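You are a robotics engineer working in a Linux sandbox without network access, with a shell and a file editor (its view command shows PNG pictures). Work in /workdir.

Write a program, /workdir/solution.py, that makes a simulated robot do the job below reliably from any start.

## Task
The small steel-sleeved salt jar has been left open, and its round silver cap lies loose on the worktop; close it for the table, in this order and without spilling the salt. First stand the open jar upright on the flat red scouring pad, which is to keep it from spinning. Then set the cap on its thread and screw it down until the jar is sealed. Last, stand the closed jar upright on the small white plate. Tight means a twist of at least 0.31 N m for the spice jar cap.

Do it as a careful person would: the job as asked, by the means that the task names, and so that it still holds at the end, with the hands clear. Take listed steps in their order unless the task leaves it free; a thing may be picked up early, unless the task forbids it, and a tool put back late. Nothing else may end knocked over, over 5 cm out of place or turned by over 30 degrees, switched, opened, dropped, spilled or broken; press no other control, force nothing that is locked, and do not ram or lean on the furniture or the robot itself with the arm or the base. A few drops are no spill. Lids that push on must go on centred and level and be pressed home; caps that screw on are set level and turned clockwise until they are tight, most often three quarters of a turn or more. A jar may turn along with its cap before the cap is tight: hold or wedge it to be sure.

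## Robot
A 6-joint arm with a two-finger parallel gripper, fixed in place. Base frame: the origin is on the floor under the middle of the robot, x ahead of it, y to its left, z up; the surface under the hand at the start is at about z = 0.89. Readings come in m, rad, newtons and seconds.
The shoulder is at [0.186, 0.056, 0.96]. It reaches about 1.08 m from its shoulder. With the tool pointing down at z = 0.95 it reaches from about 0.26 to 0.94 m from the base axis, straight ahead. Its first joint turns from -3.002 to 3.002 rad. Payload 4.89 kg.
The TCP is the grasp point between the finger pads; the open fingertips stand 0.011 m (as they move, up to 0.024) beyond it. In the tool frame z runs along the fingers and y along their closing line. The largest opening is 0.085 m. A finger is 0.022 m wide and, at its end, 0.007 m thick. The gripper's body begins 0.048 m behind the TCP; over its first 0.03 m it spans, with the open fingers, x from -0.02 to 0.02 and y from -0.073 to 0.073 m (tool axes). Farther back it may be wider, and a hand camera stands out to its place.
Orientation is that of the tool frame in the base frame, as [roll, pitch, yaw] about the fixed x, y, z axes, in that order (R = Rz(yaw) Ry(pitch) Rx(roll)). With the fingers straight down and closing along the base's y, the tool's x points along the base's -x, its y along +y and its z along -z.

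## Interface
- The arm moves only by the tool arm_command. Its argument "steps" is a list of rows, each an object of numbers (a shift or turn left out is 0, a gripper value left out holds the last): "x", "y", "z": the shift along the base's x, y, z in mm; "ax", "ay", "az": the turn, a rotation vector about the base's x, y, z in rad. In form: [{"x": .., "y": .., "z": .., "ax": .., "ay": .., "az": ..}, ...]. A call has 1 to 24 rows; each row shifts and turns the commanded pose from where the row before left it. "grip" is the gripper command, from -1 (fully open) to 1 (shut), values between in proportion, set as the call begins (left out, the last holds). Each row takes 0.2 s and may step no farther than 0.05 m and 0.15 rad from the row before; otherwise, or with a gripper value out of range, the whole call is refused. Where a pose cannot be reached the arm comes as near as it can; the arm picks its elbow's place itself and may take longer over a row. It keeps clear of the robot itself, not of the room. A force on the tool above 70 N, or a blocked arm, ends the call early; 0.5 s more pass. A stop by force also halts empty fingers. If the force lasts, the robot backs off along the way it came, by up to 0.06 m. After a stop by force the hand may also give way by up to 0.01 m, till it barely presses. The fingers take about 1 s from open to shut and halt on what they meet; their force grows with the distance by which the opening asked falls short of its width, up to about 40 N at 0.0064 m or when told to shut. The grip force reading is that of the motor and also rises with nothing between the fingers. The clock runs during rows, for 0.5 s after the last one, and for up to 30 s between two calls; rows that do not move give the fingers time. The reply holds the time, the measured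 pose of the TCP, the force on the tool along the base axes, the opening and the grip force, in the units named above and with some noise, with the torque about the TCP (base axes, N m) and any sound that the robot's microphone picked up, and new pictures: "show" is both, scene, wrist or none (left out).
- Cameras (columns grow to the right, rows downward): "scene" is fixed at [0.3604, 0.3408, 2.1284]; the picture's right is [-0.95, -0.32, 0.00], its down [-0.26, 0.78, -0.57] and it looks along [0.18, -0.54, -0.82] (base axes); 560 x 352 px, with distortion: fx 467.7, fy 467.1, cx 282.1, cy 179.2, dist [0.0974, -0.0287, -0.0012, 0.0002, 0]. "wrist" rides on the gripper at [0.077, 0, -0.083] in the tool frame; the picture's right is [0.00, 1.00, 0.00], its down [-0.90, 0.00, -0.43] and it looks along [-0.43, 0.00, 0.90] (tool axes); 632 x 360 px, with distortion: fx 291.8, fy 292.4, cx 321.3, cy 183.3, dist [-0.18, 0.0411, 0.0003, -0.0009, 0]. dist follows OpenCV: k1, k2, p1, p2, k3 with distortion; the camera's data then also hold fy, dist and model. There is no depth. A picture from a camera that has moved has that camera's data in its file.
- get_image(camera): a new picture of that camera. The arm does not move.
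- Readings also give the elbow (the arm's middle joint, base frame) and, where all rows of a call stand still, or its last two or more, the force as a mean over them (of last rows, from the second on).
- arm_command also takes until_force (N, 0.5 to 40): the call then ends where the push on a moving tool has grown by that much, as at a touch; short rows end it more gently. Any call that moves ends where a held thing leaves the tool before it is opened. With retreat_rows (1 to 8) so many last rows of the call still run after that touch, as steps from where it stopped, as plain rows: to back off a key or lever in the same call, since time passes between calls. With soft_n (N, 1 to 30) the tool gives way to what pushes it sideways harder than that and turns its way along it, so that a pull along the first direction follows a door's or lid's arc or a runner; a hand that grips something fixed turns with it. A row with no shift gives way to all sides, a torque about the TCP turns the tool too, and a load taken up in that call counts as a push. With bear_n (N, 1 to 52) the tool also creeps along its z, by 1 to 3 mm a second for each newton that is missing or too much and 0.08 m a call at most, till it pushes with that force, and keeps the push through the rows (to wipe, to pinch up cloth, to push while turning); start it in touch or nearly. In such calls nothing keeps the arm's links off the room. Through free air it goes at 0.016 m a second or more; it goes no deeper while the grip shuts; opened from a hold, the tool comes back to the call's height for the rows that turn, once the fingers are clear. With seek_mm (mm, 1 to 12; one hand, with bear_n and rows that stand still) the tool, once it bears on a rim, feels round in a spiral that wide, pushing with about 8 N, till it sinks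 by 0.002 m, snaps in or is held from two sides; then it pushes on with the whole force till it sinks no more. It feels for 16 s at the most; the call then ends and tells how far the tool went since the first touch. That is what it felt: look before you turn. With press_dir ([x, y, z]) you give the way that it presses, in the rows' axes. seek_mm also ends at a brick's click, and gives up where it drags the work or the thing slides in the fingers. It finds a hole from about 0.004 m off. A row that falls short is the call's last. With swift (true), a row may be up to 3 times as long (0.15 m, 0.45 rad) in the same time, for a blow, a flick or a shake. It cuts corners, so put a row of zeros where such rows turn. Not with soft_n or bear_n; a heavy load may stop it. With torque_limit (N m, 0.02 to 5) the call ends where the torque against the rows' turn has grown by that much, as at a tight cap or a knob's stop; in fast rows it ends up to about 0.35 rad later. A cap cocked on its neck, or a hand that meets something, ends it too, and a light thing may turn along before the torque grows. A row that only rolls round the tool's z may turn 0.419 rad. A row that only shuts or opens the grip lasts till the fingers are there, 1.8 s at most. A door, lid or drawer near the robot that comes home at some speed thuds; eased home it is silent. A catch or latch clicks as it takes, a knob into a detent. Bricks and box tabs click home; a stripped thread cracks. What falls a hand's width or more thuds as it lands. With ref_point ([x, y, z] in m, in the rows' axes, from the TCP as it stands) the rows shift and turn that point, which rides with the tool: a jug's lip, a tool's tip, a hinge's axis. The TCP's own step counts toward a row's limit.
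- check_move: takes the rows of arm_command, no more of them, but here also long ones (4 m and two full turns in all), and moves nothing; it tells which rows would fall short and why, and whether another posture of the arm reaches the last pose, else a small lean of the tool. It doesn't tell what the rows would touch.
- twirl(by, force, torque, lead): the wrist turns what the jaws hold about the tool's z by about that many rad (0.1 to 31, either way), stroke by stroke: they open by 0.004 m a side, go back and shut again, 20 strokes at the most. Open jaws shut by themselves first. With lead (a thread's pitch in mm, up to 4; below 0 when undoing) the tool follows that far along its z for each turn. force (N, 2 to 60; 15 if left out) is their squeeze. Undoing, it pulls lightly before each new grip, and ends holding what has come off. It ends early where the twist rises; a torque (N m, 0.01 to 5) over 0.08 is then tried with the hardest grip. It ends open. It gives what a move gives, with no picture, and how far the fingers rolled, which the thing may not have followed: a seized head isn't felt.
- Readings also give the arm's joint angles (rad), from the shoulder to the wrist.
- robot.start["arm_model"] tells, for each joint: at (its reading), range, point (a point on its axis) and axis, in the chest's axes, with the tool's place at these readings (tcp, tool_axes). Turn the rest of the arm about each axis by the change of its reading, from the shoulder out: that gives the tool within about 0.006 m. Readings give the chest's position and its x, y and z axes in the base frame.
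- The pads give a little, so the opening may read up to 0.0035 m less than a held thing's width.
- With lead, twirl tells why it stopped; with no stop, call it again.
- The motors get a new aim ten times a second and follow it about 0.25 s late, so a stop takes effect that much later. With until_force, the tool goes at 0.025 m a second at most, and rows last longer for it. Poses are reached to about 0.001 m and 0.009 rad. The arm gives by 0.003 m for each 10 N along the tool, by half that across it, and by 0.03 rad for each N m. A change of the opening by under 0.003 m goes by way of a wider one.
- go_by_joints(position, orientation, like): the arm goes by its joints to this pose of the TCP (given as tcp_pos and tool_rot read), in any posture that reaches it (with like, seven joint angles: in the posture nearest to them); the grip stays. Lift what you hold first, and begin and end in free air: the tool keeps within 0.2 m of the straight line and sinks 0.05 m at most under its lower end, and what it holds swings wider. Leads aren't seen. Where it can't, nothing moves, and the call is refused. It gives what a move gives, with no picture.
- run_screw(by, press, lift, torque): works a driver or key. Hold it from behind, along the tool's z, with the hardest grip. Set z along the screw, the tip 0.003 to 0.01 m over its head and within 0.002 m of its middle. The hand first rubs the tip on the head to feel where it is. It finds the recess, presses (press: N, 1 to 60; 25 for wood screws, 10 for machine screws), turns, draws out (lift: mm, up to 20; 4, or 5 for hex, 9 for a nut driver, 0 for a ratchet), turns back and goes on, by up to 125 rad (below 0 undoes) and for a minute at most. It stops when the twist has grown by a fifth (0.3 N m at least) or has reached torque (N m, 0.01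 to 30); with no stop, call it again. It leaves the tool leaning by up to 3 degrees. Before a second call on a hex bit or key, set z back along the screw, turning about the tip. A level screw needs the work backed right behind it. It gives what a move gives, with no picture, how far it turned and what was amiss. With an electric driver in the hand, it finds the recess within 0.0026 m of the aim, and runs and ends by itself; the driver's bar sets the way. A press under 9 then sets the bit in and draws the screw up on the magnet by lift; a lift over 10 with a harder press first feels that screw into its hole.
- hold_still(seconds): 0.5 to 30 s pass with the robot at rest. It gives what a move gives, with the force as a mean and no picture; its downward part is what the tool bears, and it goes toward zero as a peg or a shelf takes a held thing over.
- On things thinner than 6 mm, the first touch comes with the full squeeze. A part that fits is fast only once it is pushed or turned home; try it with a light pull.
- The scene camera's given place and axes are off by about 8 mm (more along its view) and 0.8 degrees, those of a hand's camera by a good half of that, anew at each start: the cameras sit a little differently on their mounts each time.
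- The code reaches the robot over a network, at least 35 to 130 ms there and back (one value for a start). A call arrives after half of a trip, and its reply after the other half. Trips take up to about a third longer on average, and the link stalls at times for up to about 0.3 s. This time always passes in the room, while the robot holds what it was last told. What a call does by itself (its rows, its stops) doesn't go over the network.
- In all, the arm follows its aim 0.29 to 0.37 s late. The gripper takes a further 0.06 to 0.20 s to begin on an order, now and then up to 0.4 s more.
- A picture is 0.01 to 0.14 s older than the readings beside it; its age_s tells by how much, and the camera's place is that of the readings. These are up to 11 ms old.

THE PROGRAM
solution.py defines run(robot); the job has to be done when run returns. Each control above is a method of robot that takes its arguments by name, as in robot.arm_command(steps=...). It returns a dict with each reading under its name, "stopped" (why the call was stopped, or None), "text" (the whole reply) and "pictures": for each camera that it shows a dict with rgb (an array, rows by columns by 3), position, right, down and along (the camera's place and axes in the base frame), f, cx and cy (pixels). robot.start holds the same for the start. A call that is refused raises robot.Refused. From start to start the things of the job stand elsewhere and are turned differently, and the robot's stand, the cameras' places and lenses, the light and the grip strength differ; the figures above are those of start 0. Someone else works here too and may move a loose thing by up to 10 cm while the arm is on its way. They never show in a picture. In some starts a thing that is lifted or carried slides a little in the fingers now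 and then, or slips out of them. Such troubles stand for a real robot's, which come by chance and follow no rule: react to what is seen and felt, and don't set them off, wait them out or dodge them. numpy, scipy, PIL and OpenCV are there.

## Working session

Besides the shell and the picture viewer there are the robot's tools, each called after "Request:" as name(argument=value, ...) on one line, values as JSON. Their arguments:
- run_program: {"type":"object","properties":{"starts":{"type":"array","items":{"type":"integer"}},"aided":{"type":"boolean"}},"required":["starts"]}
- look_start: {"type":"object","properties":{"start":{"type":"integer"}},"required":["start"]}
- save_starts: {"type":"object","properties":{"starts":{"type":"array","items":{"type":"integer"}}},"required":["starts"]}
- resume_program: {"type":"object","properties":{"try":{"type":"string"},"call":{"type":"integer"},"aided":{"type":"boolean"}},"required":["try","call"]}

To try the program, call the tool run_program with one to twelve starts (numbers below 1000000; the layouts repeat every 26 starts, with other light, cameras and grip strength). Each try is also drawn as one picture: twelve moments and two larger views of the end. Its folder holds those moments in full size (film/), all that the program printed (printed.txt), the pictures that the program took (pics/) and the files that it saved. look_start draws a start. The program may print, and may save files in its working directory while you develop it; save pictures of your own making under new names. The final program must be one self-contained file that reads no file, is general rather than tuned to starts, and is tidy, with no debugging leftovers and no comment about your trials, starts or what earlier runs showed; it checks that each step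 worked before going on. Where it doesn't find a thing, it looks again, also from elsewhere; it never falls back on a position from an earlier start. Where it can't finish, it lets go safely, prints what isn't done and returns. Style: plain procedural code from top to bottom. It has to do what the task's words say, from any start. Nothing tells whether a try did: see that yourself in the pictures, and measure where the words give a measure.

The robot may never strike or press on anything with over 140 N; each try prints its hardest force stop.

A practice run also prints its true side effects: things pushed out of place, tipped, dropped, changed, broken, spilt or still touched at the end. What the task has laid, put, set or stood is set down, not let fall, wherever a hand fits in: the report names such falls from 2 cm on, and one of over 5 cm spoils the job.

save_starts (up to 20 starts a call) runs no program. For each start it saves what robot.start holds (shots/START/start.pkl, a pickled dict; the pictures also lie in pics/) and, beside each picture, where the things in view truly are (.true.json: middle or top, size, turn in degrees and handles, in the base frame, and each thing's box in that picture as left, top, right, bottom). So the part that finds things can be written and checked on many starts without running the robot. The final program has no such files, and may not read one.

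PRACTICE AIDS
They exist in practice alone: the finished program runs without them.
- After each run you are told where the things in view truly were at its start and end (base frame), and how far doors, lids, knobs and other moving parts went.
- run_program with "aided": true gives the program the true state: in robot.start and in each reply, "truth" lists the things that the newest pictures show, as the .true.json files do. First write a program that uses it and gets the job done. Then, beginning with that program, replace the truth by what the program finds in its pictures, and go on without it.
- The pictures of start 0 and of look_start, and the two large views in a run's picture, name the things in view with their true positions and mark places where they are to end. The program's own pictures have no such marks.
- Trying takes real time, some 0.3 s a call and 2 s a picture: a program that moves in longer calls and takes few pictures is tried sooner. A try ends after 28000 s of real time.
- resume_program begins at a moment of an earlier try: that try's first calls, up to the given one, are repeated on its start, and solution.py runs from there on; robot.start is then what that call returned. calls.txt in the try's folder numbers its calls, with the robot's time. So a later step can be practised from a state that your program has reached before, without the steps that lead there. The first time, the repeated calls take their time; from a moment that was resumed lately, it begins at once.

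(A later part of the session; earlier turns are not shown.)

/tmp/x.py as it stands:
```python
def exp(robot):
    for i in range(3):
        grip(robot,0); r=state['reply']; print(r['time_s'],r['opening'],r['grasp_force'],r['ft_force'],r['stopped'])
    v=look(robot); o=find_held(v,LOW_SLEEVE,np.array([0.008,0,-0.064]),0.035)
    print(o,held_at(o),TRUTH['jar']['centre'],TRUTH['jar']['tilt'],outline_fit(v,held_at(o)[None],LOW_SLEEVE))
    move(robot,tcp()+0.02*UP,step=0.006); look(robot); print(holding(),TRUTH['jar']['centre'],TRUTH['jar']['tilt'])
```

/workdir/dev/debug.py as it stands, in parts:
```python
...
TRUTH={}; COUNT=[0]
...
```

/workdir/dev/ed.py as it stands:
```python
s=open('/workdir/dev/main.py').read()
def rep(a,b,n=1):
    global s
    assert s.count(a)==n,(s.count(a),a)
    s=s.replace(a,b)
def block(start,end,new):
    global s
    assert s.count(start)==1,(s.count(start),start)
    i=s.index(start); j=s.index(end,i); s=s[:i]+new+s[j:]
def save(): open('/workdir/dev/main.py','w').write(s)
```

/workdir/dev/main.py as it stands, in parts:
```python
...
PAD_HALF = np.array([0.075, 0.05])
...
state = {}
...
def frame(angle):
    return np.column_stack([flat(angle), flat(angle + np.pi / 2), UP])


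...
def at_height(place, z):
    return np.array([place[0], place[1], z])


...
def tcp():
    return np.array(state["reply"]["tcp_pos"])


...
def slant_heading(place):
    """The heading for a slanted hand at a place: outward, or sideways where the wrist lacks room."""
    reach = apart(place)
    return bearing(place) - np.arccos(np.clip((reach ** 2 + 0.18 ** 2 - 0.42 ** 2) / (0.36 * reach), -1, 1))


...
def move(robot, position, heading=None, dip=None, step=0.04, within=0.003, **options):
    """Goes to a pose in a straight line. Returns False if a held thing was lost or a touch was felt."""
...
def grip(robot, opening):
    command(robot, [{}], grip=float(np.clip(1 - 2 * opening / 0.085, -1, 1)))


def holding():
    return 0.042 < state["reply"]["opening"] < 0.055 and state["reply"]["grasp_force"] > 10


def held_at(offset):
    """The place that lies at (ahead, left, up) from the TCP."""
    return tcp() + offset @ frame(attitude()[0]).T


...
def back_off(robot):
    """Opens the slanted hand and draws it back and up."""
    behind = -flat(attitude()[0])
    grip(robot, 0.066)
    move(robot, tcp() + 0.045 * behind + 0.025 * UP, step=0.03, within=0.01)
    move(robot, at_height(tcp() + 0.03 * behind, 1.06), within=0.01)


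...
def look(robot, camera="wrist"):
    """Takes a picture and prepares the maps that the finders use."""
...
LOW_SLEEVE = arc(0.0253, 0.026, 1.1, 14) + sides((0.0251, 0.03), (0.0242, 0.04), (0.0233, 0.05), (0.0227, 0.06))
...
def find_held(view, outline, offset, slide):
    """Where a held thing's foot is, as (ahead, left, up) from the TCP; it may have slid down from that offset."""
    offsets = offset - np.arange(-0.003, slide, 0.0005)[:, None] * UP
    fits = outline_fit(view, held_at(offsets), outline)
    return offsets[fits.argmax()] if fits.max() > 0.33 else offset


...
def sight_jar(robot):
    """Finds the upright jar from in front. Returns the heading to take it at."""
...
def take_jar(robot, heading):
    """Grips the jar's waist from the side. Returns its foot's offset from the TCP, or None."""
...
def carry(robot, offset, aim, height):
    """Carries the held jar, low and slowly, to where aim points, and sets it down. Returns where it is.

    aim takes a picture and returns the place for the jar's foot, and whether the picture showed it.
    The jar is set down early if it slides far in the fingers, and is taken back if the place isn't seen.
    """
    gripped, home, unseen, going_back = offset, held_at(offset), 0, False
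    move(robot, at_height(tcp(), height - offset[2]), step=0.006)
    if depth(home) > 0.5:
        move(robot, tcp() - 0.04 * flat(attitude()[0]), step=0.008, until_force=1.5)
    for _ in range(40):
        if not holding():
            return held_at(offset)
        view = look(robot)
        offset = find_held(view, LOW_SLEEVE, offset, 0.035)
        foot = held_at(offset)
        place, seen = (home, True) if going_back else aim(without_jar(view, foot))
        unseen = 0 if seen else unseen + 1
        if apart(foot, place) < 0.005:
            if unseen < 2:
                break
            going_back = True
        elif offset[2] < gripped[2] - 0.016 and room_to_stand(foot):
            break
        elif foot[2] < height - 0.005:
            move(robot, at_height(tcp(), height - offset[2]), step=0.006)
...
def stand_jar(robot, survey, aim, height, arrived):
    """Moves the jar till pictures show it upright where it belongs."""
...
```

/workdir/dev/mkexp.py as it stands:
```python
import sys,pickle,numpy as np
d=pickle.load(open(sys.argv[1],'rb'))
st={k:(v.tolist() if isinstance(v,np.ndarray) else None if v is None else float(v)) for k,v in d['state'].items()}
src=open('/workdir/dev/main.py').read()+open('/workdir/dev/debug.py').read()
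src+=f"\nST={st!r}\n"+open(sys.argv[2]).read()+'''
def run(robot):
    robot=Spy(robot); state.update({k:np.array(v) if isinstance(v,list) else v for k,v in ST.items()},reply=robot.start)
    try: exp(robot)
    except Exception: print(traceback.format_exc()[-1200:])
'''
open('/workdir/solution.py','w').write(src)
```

```bash
cd /workdir/dev; python3 - <<'E'
from ed import *
rep('''        if not holding():
            return held_at(offset)
        view = look(robot)
        offset = find_held(view, LOW_SLEEVE, offset, 0.035)
''','''        if not holding():
            grip(robot, 0)
        if not holding():
            return held_at(offset)
        view = look(robot)
        offset = find_held(view, LOW_SLEEVE, offset, 0.04)
''')
rep('''    The jar is set down early if it slides far in the fingers, and is taken back if the place isn't seen.
''','''    A jar that has slipped is caught and stood on the next even spot. It is taken back if the place isn't seen.
''')
save()
E
cat > x4.py <<'E'
def exp(robot):
    offset=np.array([0.005,0,-0.064]); pad=state['pad']
    for n,(axis,sign,e,z) in enumerate(CASES):
        if n:
            offset=take_jar(robot,sight_jar(robot)); pad=state['pad']
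        d=frame(pad[2])[:,axis]; d=d*np.sign(d@[-0.3,-1,0])*sign
        goal=at_height(pad+d*(PAD_HALF[axis]+e),z); h=slant_heading(goal)
        move(robot,at_height(tcp(),z-offset[2]),step=0.006)
        move(robot,goal-frame(h)@offset,h,step=0.008)
        grip(robot,0.0505)
        look(robot); a=TRUTH['jar']['tilt']
        grip(robot,0); offset=find_held(look(robot),LOW_SLEEVE,offset,0.04); b=TRUTH['jar']['tilt']
        print(n,axis,sign,e,'tilt',a,b,TRUTH['jar']['centre'],holding(),state['reply']['opening'],offset.round(4),flush=True)
        state['jar']=carry(robot,offset,aim_at_pad,0.914) if holding() else held_at(offset)
        back_off(robot)
        stand_jar(robot, survey_pad, aim_at_pad, 0.914, on_pad)
    print('ok')
E
cd ..; (echo 'CASES=[(1,1,0.002,0.92),(0,1,0.006,0.92),(0,-1,0.006,0.92),(1,-1,0.008,0.92),(1,1,0.016,0.92),(0,-1,0.016,0.92),(0,1,0.016,0.92)]'; cat dev/x4.py) > /tmp/x.py; python3 dev/mkexp.py runs/021_start27/37_carry.pkl /tmp/x.py
```

```text
(no output)
```

Request:
resume_program(try="021_start27", call=104, aided=true)

```text
start 27: the program ran to its end; ended at 470 s after 207 calls; force stops 0; side effects: none; picture: runs/032_start27/film.png
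truly, at the start (base frame, m): rock salt jar middle [0.907, -0.091, 0.938], turned 92.0 degrees; scouring pad middle [0.598, -0.296, 0.895], turned 175.0 degrees; side plate middle [0.414, -0.532, 0.9], turned -15.0 degrees
truly, at the end (base frame, m): rock salt jar middle [0.695, -0.304, 0.942], turned 99.0 degrees; scouring pad middle [0.597, -0.298, 0.894], turned 175.0 degrees; side plate middle [0.414, -0.532, 0.9], turned -15.0 degrees; cereal bowl middle [0.64, 0.27, 0.921], turned -90.0 degrees; kitchen scale middle [0.69, 0.46, 0.899], turned -90.0 degrees
truly, parts that move: sesame mill head turns from 0 (shut) to 360 (open) degrees: -0 at the start, -0 to -0 on the way, -0 at the end; pepper mill head turns from 0 (shut) to 360 (open) degrees: 0 at the start, 0 to 0 on the way, 0 at the end; kitchen scale tare button slides from 0 (shut) to 2 (open) mm: -0 at the start, -0 to -0 on the way, -0 at the end; strip light switch turns from -5 (shut) to 5 (open) degrees: 5 at the start, 5 to 5 on the way, 5 at the end; downlight switch turns from -5 (shut) to 5 (open) degrees: 5 at the start, 5 to 5 on the way, 5 at the end; kettle switch turns from 0 (shut) to 14 (open) degrees: 0 at the start, 0 to 0 on the way, 0 at the end; kettle lid turns from 0 (shut) to 82 (open) degrees: -0 at the start, -0 to -0 on the way, -0 at the end
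0 1 1 0.002 tilt 0 0 [0.595, -0.351, 0.947] True 0.0479 [ 0.005  0.    -0.083]
1 0 1 0.006 tilt 2 1 [0.518, -0.288, 0.947] True 0.0483 [ 0.0097 -0.     -0.087 ]
2 0 -1 0.006 tilt 1 1 [0.678, -0.304, 0.946] True 0.0475 [ 0.0106  0.     -0.0874]
3 1 -1 0.008 tilt 0 0 [0.603, -0.238, 0.947] True 0.0483 [ 0.0075  0.     -0.0862]
4 1 1 0.016 tilt 4 2 [0.594, -0.362, 0.945] True 0.0482 [ 0.0083 -0.     -0.0866]
5 0 -1 0.016 tilt 16 18 [0.698, -0.31, 0.943] False 0.0408 [ 0.0088 -0.     -0.0639]
Traceback (most recent call last):
  File "solution.py", line 930, in run
    try: exp(robot)
         ~~~^^^^^^^
  File "solution.py", line 925, in exp
    stand_jar(robot, survey_pad, aim_at_pad, 0.914, on_pad)
    ~~~~~~~~~^^^^^^^^^^^^^^^^^^^^^^^^^^^^^^^^^^^^^^^^^^^^^^
  File "solution.py", line 640, in stand_jar
    heading = sight_jar(robot)
  File "solution.py", line 565, in sight_jar
    raise Stuck("the salt jar wasn't found standing upright")
<run_path>.Stuck: the salt jar wasn't found standing upright
```

```bash
cd /workdir; ls; ls dev; wc -l dev/main.py; cat runs/032_start27/log.txt | tail -60; ls runs/032_start27 | tail -30
```

```text
dev
pics
runs
shots
solution.py
start0
aid1.py
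aid2.py
build.sh
cam.py
clr.py
debug.py
ds.py
e1.py
e2.py
e3.py
e4.py
e5.py
e6.py
e7.py
ed.py
fa.npy
h.py
inject.py
kin.py
lg.sh
lib.py
list.py
ln.py
ln2.py
m0.jpg
m12.jpg
m18.jpg
m24.jpg
m6.jpg
main.py
main_v1.py
main_v2.py
main_v3.py
mk.py
mkexp.py
mont.py
mounts.pkl
mv.py
o2.txt
pf.py
rm.py
sum.py
t1.py
t10.py
t11.py
t12.py
t2.py
t3.py
t4.py
t5.py
t6.py
t7.py
t8.py
t9.py
u1.pkl
u1.py
u2.py
u3.py
u4.py
vis.py
world.py
x1.py
x2.py
x3.py
x4.py
z.jpg
z2.jpg
z_cap.jpg
z_plate.jpg
zoom.py
853 dev/main.py
394.9 look_towards.m n14 | 0.5155 0.2501 1.1200 | 0.496 1.009 | F -0.2 0.6 -0.6 Tz 0.0 w 0.0654 g 0.1 q7 -0.293 
  pic 59 look_towards wrist
     find JAR None fit 0.55
399.0 look_towards.m n11 | 0.5636 -0.1300 1.1210 | -0.247 1.018 | F -0.1 0.3 -1.3 Tz 0.01 w 0.0654 g 0.1 q7 -0.304 
  pic 60 look_towards wrist
     find JAR None fit 0.53
402.9 look_towards.m n10 | 0.3830 -0.4081 1.1189 | -0.899 1.012 | F 0.0 -0.3 0.4 Tz 0.03 w 0.0654 g 0.0 q7 -0.302 
  pic 61 look_towards wrist
     find JAR None fit 0.54
407.6 look_towards.m n16 | 0.5656 0.1309 1.1212 | 0.249 1.011 | F 0.8 0.1 -0.3 Tz 0.01 w 0.0654 g 0.1 q7 -0.293 
  pic 62 look_towards wrist
     find JAR None fit 0.61
411.7 look_towards.m n10 | 0.3821 0.4067 1.1197 | 0.900 1.013 | F 1.1 0.4 -0.2 Tz 0.0 w 0.0654 g 0.1 q7 -0.302 
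  pic 63 look_towards wrist
     find JAR 0.7547 0.6829 0.8900 fit 0.49
414.8 sight_jar.m n8 | 0.5979 0.5291 1.0606 | 0.778 0.870 | F -0.9 -0.3 -0.6 Tz 0.04 w 0.0654 g 0.0 q7 -0.175 
  pic 64 sight_jar wrist
     find JAR None fit 0.48
418.9 look_towards.m n15 | 0.5802 -0.0011 1.1196 | -0.001 1.271 | F 0.4 0.0 0.2 Tz 0.0 w 0.0654 g 0.0 q7 -0.293 
  pic 65 look_towards wrist
     find JAR None fit 0.50
422.4 look_towards.m n8 | 0.5157 -0.2501 1.1200 | -0.495 1.273 | F -0.4 0.7 0.7 Tz 0.01 w 0.0654 g 0.1 q7 -0.297 
  pic 66 look_towards wrist
     find JAR None fit 0.52
427.1 look_towards.m n14 | 0.5159 0.2498 1.1208 | 0.502 1.273 | F 0.2 0.1 0.1 Tz 0.03 w 0.0654 g 0.0 q7 -0.291 
  pic 67 look_towards wrist
     find JAR None fit 0.51
431.2 look_towards.m n11 | 0.5646 -0.1286 1.1185 | -0.254 1.271 | F 1.0 -0.2 -0.3 Tz 0.0 w 0.0654 g 0.0 q7 -0.284 
  pic 68 look_towards wrist
     find JAR None fit 0.60
435.1 look_towards.m n10 | 0.3822 -0.4075 1.1203 | -0.901 1.270 | F 0.3 0.6 0.2 Tz 0.0 w 0.0654 g 0.0 q7 -0.291 
  pic 69 look_towards wrist
     find JAR None fit 0.45
439.9 look_towards.m n16 | 0.5632 0.1278 1.1218 | 0.255 1.269 | F 0.3 0.1 -0.5 Tz 0.0 w 0.0654 g 0.0 q7 -0.297 
  pic 70 look_towards wrist
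     find JAR None fit 0.61
443.8 look_towards.m n10 | 0.3844 0.4078 1.1183 | 0.894 1.269 | F 0.1 -0.4 0.7 Tz -0.01 w 0.0654 g 0.0 q7 -0.284 
  pic 71 look_towards wrist
     find JAR None fit 0.47
447.9 look_towards.m n12 | 0.4913 -0.0002 1.1215 | 0.002 1.559 | F 0.6 0.8 -0.1 Tz 0.0 w 0.0654 g 0.1 q7 -0.321 
  pic 72 look_towards wrist
     find JAR None fit 0.56
451.0 look_towards.m n7 | 0.4359 -0.2067 1.1199 | -0.500 1.560 | F 0.2 -0.1 0.5 Tz -0.02 w 0.0654 g 0.2 q7 -0.325 
  pic 73 look_towards wrist
     find JAR None fit 0.55
455.4 look_towards.m n12 | 0.4356 0.2057 1.1206 | 0.500 1.553 | F -0.7 0.4 0.2 Tz 0.0 w 0.0654 g 0.0 q7 -0.318 
  pic 74 look_towards wrist
     find JAR None fit 0.54
458.8 look_towards.m n9 | 0.4779 -0.1062 1.1202 | -0.248 1.564 | F 1.1 0.3 0.0 Tz 0.0 w 0.0654 g 0.0 q7 -0.318 
  pic 75 look_towards wrist
     find JAR None fit 0.56
462.2 look_towards.m n8 | 0.3276 -0.3360 1.1204 | -0.901 1.552 | F 0.7 0.4 0.2 Tz 0.01 w 0.0654 g 0.1 q7 -0.318 
  pic 76 look_towards wrist
     find JAR None fit 0.69
466.5 look_towards.m n13 | 0.4761 0.1074 1.1181 | 0.246 1.561 | F 0.6 0.6 0.3 Tz -0.01 w 0.0654 g 0.1 q7 -0.311 
  pic 77 look_towards wrist
     find JAR None fit 0.53
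469.9 look_towards.m n8 | 0.3273 0.3368 1.1214 | 0.901 1.557 | F 0.0 -0.6 0.5 Tz 0.03 w 0.0654 g 0.1 q7 -0.325 
  pic 78 look_towards wrist
     find JAR None fit 0.45
56_sight_jar.pkl
57_look_towards.pkl
58_look_towards.pkl
59_look_towards.pkl
60_look_towards.pkl
61_look_towards.pkl
62_look_towards.pkl
63_look_towards.pkl
64_sight_jar.pkl
65_look_towards.pkl
66_look_towards.pkl
67_look_towards.pkl
68_look_towards.pkl
69_look_towards.pkl
70_look_towards.pkl
71_look_towards.pkl
72_look_towards.pkl
73_look_towards.pkl
74_look_towards.pkl
75_look_towards.pkl
76_look_towards.pkl
77_look_towards.pkl
78_look_towards.pkl
calls.txt
film
film.png
log.txt
pics
printed.txt
solution.py
```

```bash
cd /workdir; sed -n 1,420p dev/main.py
```

```text
"""Closes the salt jar: stands it on the red pad, screws its cap on and stands it on the white plate."""

import cv2
import numpy as np
from scipy.optimize import least_squares
from scipy.spatial.transform import Rotation

UP = np.array([0.0, 0.0, 1.0])
LEVEL = np.array([1.0, 1.0, 0.0])
PIVOT = np.array([0.06, 0.0, 0.0])  # the axis of the arm's first joint
DOWN = np.pi / 2                    # dip of the fingers when they work from above
SLANT = np.radians(42)              # dip of the fingers when they hold the jar

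WORKTOP = 0.89
PAD_TOP = WORKTOP + 0.009
PAD_HALF = np.array([0.075, 0.05])
PLATE_FLOOR = WORKTOP + 0.006
PLATE_RIM = WORKTOP + 0.02
JAR_HEIGHT = 0.096
JAR_WAIST = 0.064
CAP_HEIGHT = 0.015
FREE_DEPTH = 0.37                   # utensils hang over the worktop farther in than this
TIGHT = 0.38                        # N m, with a margin over the 0.31 that seals the jar
PRESS = 46                          # N, so that the pad holds the jar against that twist

state = {}


class Stuck(Exception):
    """The job can't go on."""


# Geometry

def flat(angle):
    return np.array([np.cos(angle), np.sin(angle), 0.0])


def frame(angle):
    return np.column_stack([flat(angle), flat(angle + np.pi / 2), UP])


def wrap(angle):
    return (angle + np.pi) % (2 * np.pi) - np.pi


def bearing(place, origin=PIVOT):
    return np.arctan2(place[1] - origin[1], place[0] - origin[0])


def apart(place, other=PIVOT):
    return np.hypot(place[0] - other[0], place[1] - other[1])


def at_height(place, z):
    return np.array([place[0], place[1], z])


def cells(count, step):
    """A level square of points round the origin."""
    return np.moveaxis(np.mgrid[-count:count + 1, -count:count + 1, 0:1][..., 0], 0, -1) * step


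def depth(place):
    """How far a place lies behind the worktop's front edge."""
    return (place * LEVEL) @ flat(state["inward"]) - state["front"]


def support(place):
    """The height of what lies under a place."""
    pad, plate = state["pad"], state["plate"]
    if np.all(np.abs((place - pad) @ frame(pad[2]))[:2] < PAD_HALF):
        return PAD_TOP
    if plate is not None and apart(place, plate) < 0.09:
        return PLATE_FLOOR if apart(place, plate) < 0.06 else PLATE_RIM
    return WORKTOP


def even_under(place):
    """Whether the jar or the cap would stand level at a place."""
    return len({support(place + 0.032 * flat(angle)) for angle in np.arange(0, 2 * np.pi, 0.4)}) == 1


def room_to_stand(place):
    """Whether the jar may be stood at a place on its way."""
    return even_under(place) and depth(place) < 0.52 and (state["cap"] is None or apart(place, state["cap"]) > 0.12)


# The arm

def tcp():
    return np.array(state["reply"]["tcp_pos"])


def tool_axes():
    return Rotation.from_euler("xyz", state["reply"]["tool_rot"]).as_matrix()


def axes_for(heading, dip):
    along = flat(heading) * np.cos(dip) - UP * np.sin(dip)
    across = flat(heading + np.pi / 2)
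    return np.column_stack([np.cross(across, along), across, along])


def attitude():
    """Heading and dip of the fingers. The heading isn't wrapped: it tells how far the wrist is wound."""
    axes, joints = tool_axes(), state["reply"]["joint angles"]
    wound = joints[0] - joints[-1]
    heading = wound + wrap(np.arctan2(-axes[0, 1], axes[1, 1]) - wound)
    return heading, np.arctan2(-axes[2, 2], axes[:, 2] @ flat(heading))


def slant_heading(place):
    """The heading for a slanted hand at a place: outward, or sideways where the wrist lacks room."""
    reach = apart(place)
    return bearing(place) - np.arccos(np.clip((reach ** 2 + 0.18 ** 2 - 0.42 ** 2) / (0.36 * reach), -1, 1))


def command(robot, rows, **options):
    """Runs rows and returns why they were stopped, or an empty string."""
    state["reply"] = robot.arm_command(steps=rows, **options)
    return state["reply"]["stopped"] or ""


def move(robot, position, heading=None, dip=None, step=0.04, within=0.003, **options):
    """Goes to a pose in a straight line. Returns False if a held thing was lost or a touch was felt."""
    goal = np.array([now if asked is None else asked for now, asked in zip(attitude(), (heading, dip))])
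    if dip is None:
        goal[1] = state["dip"]
    state["dip"] = goal[1]
    for attempt in range(3):
        shift, start, axes = position - tcp(), np.array(attitude()), tool_axes()
        turn = np.linalg.norm(goal - start)
        if attempt and np.linalg.norm(shift) < within and turn < 0.02:
            break
        count = int(max(np.linalg.norm(shift) / step, turn / (3 * step))) + 1
        rows = []
        for between in np.linspace(start, goal, count + 1)[1:]:
            roll = Rotation.from_matrix(axes_for(*between) @ axes.T).as_rotvec()
            rows.append(dict(zip(("x", "y", "z", "ax", "ay", "az"), np.r_[1000 * shift / count, roll].tolist())))
            axes = axes_for(*between)
        rows.append({})
        for first in range(0, len(rows), 24):
            stop = command(robot, rows[first:first + 24], **options)
            if "left the tool" in stop or "as was asked" in stop:
                return False
            if stop:
                raise Stuck("the arm was stopped: " + stop)
            if np.linalg.norm(state["reply"]["ft_force"]) > 12:
                return False
    return True


def grip(robot, opening):
    command(robot, [{}], grip=float(np.clip(1 - 2 * opening / 0.085, -1, 1)))


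def holding():
    return 0.042 < state["reply"]["opening"] < 0.055 and state["reply"]["grasp_force"] > 10


def held_at(offset):
    """The place that lies at (ahead, left, up) from the TCP."""
    return tcp() + offset @ frame(attitude()[0]).T


def offset_of(place):
    """The reverse of held_at, for a thing that the fingers have centred."""
    return (place - tcp()) @ frame(attitude()[0]) * [1, 0, 1]


def touch_down(robot, travel, force=3):
    """Lowers the hand gently. Returns True if it met something."""
    return "force" in command(robot, [{"z": -1.5}] * min(24, int(travel / 0.0015) + 1), until_force=force)


def lay_down(robot):
    """Lowers the hand till what it holds rests on something."""
    for _ in range(5):
        if touch_down(robot, 0.034) or not holding():
            break


def back_off(robot):
    """Opens the slanted hand and draws it back and up."""
    behind = -flat(attitude()[0])
    grip(robot, 0.066)
    move(robot, tcp() + 0.045 * behind + 0.025 * UP, step=0.03, within=0.01)
    move(robot, at_height(tcp() + 0.03 * behind, 1.06), within=0.01)


def rise(robot):
    """Takes the empty hand out from under what hangs, to a height where it passes over the things."""
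    out = max(0.0, depth(tcp()) - FREE_DEPTH - 0.03) * flat(state["inward"])
    if tcp()[2] < 1.05 or out.any():
        move(robot, at_height(tcp() - out, max(tcp()[2], 1.06)))


# Pictures

def project(view, points):
    local = (np.float32(points) - np.float32(view["origin"])) @ np.float32(view["axes"])
    x, y = np.moveaxis(local[..., :2] / np.maximum(local[..., 2:], 1e-3), -1, 0)
    k1, k2, p1, p2, k3 = map(float, view["dist"])
    r = np.minimum(x * x + y * y, 2.5)
    gain = 1 + r * (k1 + r * (k2 + r * k3))
    u = view["cx"] + view["f"] * (x * gain + 2 * p1 * x * y + p2 * (r + 2 * x * x))
    v = view["cy"] + view["fy"] * (y * gain + 2 * p2 * x * y + p1 * (r + 2 * y * y))
    return np.float32(np.stack([u, v], -1))


def rays(view, pixels):
    """Lines of sight through pixels, in the camera's axes."""
    lens = np.array([[view["f"], 0, view["cx"]], [0, view["fy"], view["cy"]], [0, 0, 1]])
    pixels = np.float64(pixels).reshape(-1, 1, 2)
    xy = cv2.undistortPointsIter(pixels, lens, np.float64(view["dist"]), None, None, (3, 30, 1e-6))[:, 0]
    return np.c_[xy, np.ones(len(xy))]


def on_level(view, sight, z):
    """Where lines of sight meet a level plane. Those that miss it end far away."""
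    way = sight @ view["axes"].T
    return view["origin"] + way * (z - view["origin"][2]) / np.minimum(way[:, 2:], -1e-3)


def sample(image, pixels):
    parts = np.array_split(pixels, len(pixels) // 30000 + 1)
    return np.concatenate([cv2.remap(np.float32(image), part, None, cv2.INTER_LINEAR) for part in parts])


def blur(image, sigma):
    return cv2.GaussianBlur(image, (0, 0), sigma)


def remounted(view, mount):
    turn = Rotation.from_rotvec(mount[3:]).as_matrix()
    return dict(view, origin=view["origin"] + view["axes"] @ mount[:3], axes=view["axes"] @ turn)


def mask_fingers(view):
    half = state["reply"]["opening"] / 2
    tip = np.sqrt(0.0575 ** 2 - (half - 0.0057) ** 2) - 0.031
    profile = ((half - 0.002, tip), (half + 0.01, tip), (half - 0.002, tip - 0.052),
               (half + 0.028, tip - 0.047), (0.068, -0.06))
    for side in (-1, 1):
        corners = np.array([(x, side * y, z) for x in (-0.013, 0.013) for y, z in profile])
        pixels = np.int32(project(view, tcp() + corners @ tool_axes().T))
        cv2.fillConvexPoly(view["clear"], cv2.convexHull(pixels), 0)


def look(robot, camera="wrist"):
    """Takes a picture and prepares the maps that the finders use."""
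    picture = robot.get_image(camera=camera)["pictures"][camera]
    rgb = np.float32(picture["rgb"])
    grey = rgb.mean(2)
    view = dict(picture, grey=grey, origin=np.array(picture["position"]),
                axes=np.column_stack([picture["right"], picture["down"], picture["along"]]),
                clear=np.pad(np.ones(np.subtract(grey.shape, 4), np.uint8), 2))
    if camera == "wrist":
        view = remounted(view, state["mount"])
        mask_fingers(view)
    clear = view["clear"]

    # Edges as strength and doubled angle, so that light-to-dark and dark-to-light count alike.
    smooth = blur(np.log(rgb + 25), 0.9)
    gx, gy = (cv2.Sobel(smooth, cv2.CV_32F, *order) / 8 for order in ((1, 0), (0, 1)))
    size = np.sqrt((gx * gx + gy * gy).mean(2)) + 1e-6
    weight = clear / (size * (size + 0.008))
    view["edges"] = np.dstack([(gx * gx - gy * gy).mean(2) * weight, (2 * gx * gy).mean(2) * weight, clear])

    red, green, blue = np.moveaxis(blur(rgb, 0.8), -1, 0)
    view["red"] = clear * (np.minimum(red - 2 * green + blue, red - blue) > 0.16 * (red + green + blue + 30))

    # The worktop sets the picture's white: "pale" is what resembles it.
    low, view["white"] = np.percentile(grey[clear > 0], [70, 88])
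    tint = blur(rgb, 1.5)
    tint /= tint.sum(2, keepdims=True) + 1
    usual = np.median(tint[(grey >= low) & (grey <= view["white"])], 0)
    view["pale"] = clear * (grey > 0.6 * view["white"]) * (np.abs(tint - usual).sum(2) < 0.08)
    return view


# Round things. An outline is a list of (radius, height, angle from the camera's side, runs upright).

def arc(radius, height, half_angle, count):
    return [(radius, height, angle, 0) for angle in np.linspace(-half_angle, half_angle, 2 * count + 1)[1::2]]


def sides(*profile):
    return [(radius, height, angle, 1) for radius, height in profile for angle in (-1.43, 1.43)]


def outline_points(view, bases, outline):
    radius, height, angle, upright = np.float32(outline).T
    toward = np.float32(view["origin"] - bases)
    angle = np.arctan2(toward[:, 1:2], toward[:, :1]) + angle
    cos, sin = np.cos(angle), np.sin(angle)
    points = np.float32(bases)[:, None] + np.stack([radius * cos, radius * sin, height + 0 * cos], -1)
    return points, np.stack([-sin * (1 - upright), cos * (1 - upright), upright + 0 * cos], -1)


def values(view, image, bases, outline):
    return sample(image, project(view, outline_points(view, bases, outline)[0]))


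def outline_fit(view, bases, outline):
    """For each base, the share of the outline's visible part that runs along edges of the picture."""
    points, tangents = outline_points(view, bases, outline)
    pixels = project(view, points)
    du, dv = np.moveaxis(project(view, points + 0.002 * tangents) - pixels, -1, 0)
    cos2, sin2, seen = np.moveaxis(sample(view["edges"], pixels), -1, 0)
    strength = np.hypot(cos2, sin2) + 1e-6
    along = (cos2 * (dv * dv - du * du) - 2 * sin2 * du * dv) / ((du * du + dv * dv + 1e-9) * strength)
    return (strength * np.maximum(along, 0) ** 6).sum(1) / np.maximum(seen.sum(1), 0.7 * len(outline))


def ramp(value, zero, one):
    return np.clip((value - zero) / (one - zero), 0, 1)


def like_salt_jar(view, bases):
    """Grey grains under a plain sleeve; peppercorns are far darker."""
    foot = [point for height in (0.009, 0.013, 0.017, 0.021) for point in arc(0.022, height, 0.9, 8)]
    sleeve = [point for height in (0.034, 0.046, 0.058, 0.07) for point in arc(0.024, height, 0.9, 6)]
    grain = np.abs(blur(view["grey"], 0.6) - blur(view["grey"], 2))
    foot_tone, sleeve_tone, foot_grain, sleeve_grain = (
        np.percentile(values(view, image, bases, part), 75, axis=1) + 0.1
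        for image in (view["grey"], grain) for part in (foot, sleeve))
    ratio = foot_tone / sleeve_tone
    return (ramp(ratio, 0.32, 0.42) * ramp(ratio, 1.0, 0.8) * ramp(foot_grain / foot_tone, 0.04, 0.08)
            * ramp(sleeve_grain / sleeve_tone, 0.055, 0.025))


def like_cap(view, bases):
    """Polished steel, with glints and dark reflections, lying in the open."""
    top = [point for radius in (0.004, 0.008, 0.012, 0.016, 0.02) for point in arc(radius, 0.014, np.pi, 16)]
    tones = values(view, view["grey"], bases, top)
    around = values(view, view["pale"] | view["red"] | 1 - view["clear"], bases, arc(0.045, 0, np.pi, 24))
    return (ramp(tones.max(1) / view["white"], 0.8, 1.0) * ramp(tones.std(1) / (tones.mean(1) + 1), 0.06, 0.12)
            * ramp(around.mean(1), 0.3, 0.6))


def like_plate(view, bases):
    dish = arc(0.05, 0.008, np.pi, 16) + arc(0.075, 0.014, np.pi, 24)
    pale, seen = (values(view, view[name], bases, dish).sum(1) for name in ("pale", "clear"))
    return ramp(pale / (seen + 1), 0.3, 0.65)


LOW_SLEEVE = arc(0.0253, 0.026, 1.1, 14) + sides((0.0251, 0.03), (0.0242, 0.04), (0.0233, 0.05), (0.0227, 0.06))
HIGH_SLEEVE = arc(0.0234, 0.094, 1.1, 6) + sides((0.0224, 0.07), (0.0227, 0.08), (0.0233, 0.09))
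JAR = dict(outline=LOW_SLEEVE + HIGH_SLEEVE, least=0.44, looks=like_salt_jar)
MOUTH = dict(outline=arc(0.0234, 0.094, np.pi, 48), least=0.5, looks=None)
CAP = dict(outline=arc(0.0251, 0.0112, np.pi, 32) + arc(0.025, 0.002, 1.2, 8), least=0.45, looks=like_cap)
PLATE = dict(outline=arc(0.089, 0.02, np.pi, 48), least=0.42, looks=like_plate)


def sharpen(view, thing, base, span):
    """Shifts a base to where the thing's outline fits best."""
    for count, step in ((18, span / 18), (8, span / 90)):
        bases = base + cells(count, step).reshape(-1, 3)
        fits = outline_fit(view, bases, thing["outline"])
        base = bases[fits.argmax()]
    return base, fits.max()


def find(view, thing, level, near=None):
    """The middle of a thing's foot, if the picture shows it standing at that level; else None."""
    height = np.median([point[1] for point in thing["outline"]])
    rows, columns = view["grey"].shape
    bases = on_level(view, rays(view, np.mgrid[0:columns:2, 0:rows:2].reshape(2, -1).T), level + height)
    away = np.linalg.norm((bases - (PIVOT if near is None else near)) * LEVEL, axis=1)
    bases = bases[(away < (1.05 if near is None else 0.14)) & (bases[:, 2] < level + height + 1e-4)] - height * UP
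    if not len(bases):
        return None
    fits = outline_fit(view, bases, thing["outline"])
    best, found = thing["least"], None
    for _ in range(40):
        if fits.max() < 0.7 * best:
            break
        peak = bases[fits.argmax()]
        fits[np.linalg.norm(bases - peak, axis=1) < 0.025] = 0
        base, fit = sharpen(view, thing, peak, 0.02 * np.linalg.norm(peak - view["origin"]))
        score = fit * thing["looks"](view, base[None])[0] if thing["looks"] else fit
        if score > best:
            best, found = score, base
    return found


def follow_jar(view, near):
    """The foot of the jar last seen near a place, or None. If it leans on an edge, the spot under its waist."""
    found = find(view, JAR, support(near), near)
    if found is not None:
        return found
    best, waist = 0.55, at_height(near, support(near) + JAR_WAIST + 0.003)
    turns = cells(6, 0.06).reshape(-1, 3)
    for lean in Rotation.from_rotvec(turns[np.linalg.norm(turns, axis=1) < 0.38]).as_matrix():
        righted = dict(view, origin=waist + (view["origin"] - waist) @ lean, axes=lean.T @ view["axes"])
        foot, fit = sharpen(righted, JAR, waist - JAR_WAIST * UP, 0.025)
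        if fit > best:
            best, found = fit, at_height(waist + lean @ (foot + JAR_WAIST * UP - waist), support(near))
    return found


def find_held(view, outline, offset, slide):
    """Where a held thing's foot is, as (ahead, left, up) from the TCP; it may have slid down from that offset."""
    offsets = offset - np.arange(-0.003, slide, 0.0005)[:, None] * UP
    fits = outline_fit(view, held_at(offsets), outline)
    return offsets[fits.argmax()] if fits.max() > 0.33 else offset


# The pad and the worktop

def find_pad(view, near=None):
    """The pad's (x, y, yaw), or None. A pose given as near is kept if the picture agrees with it."""
    if near is None:
        count, _, stats, middles = cv2.connectedComponentsWithStats(view["red"])
        if count < 2:
            return None
        near = on_level(view, rays(view, middles[1 + stats[1:, 4].argmax()]), PAD_TOP)[0] * LEVEL
    plan, votes = cells(100, 0.002), 1.2 * view["red"] - 0.2 * view["clear"]
```

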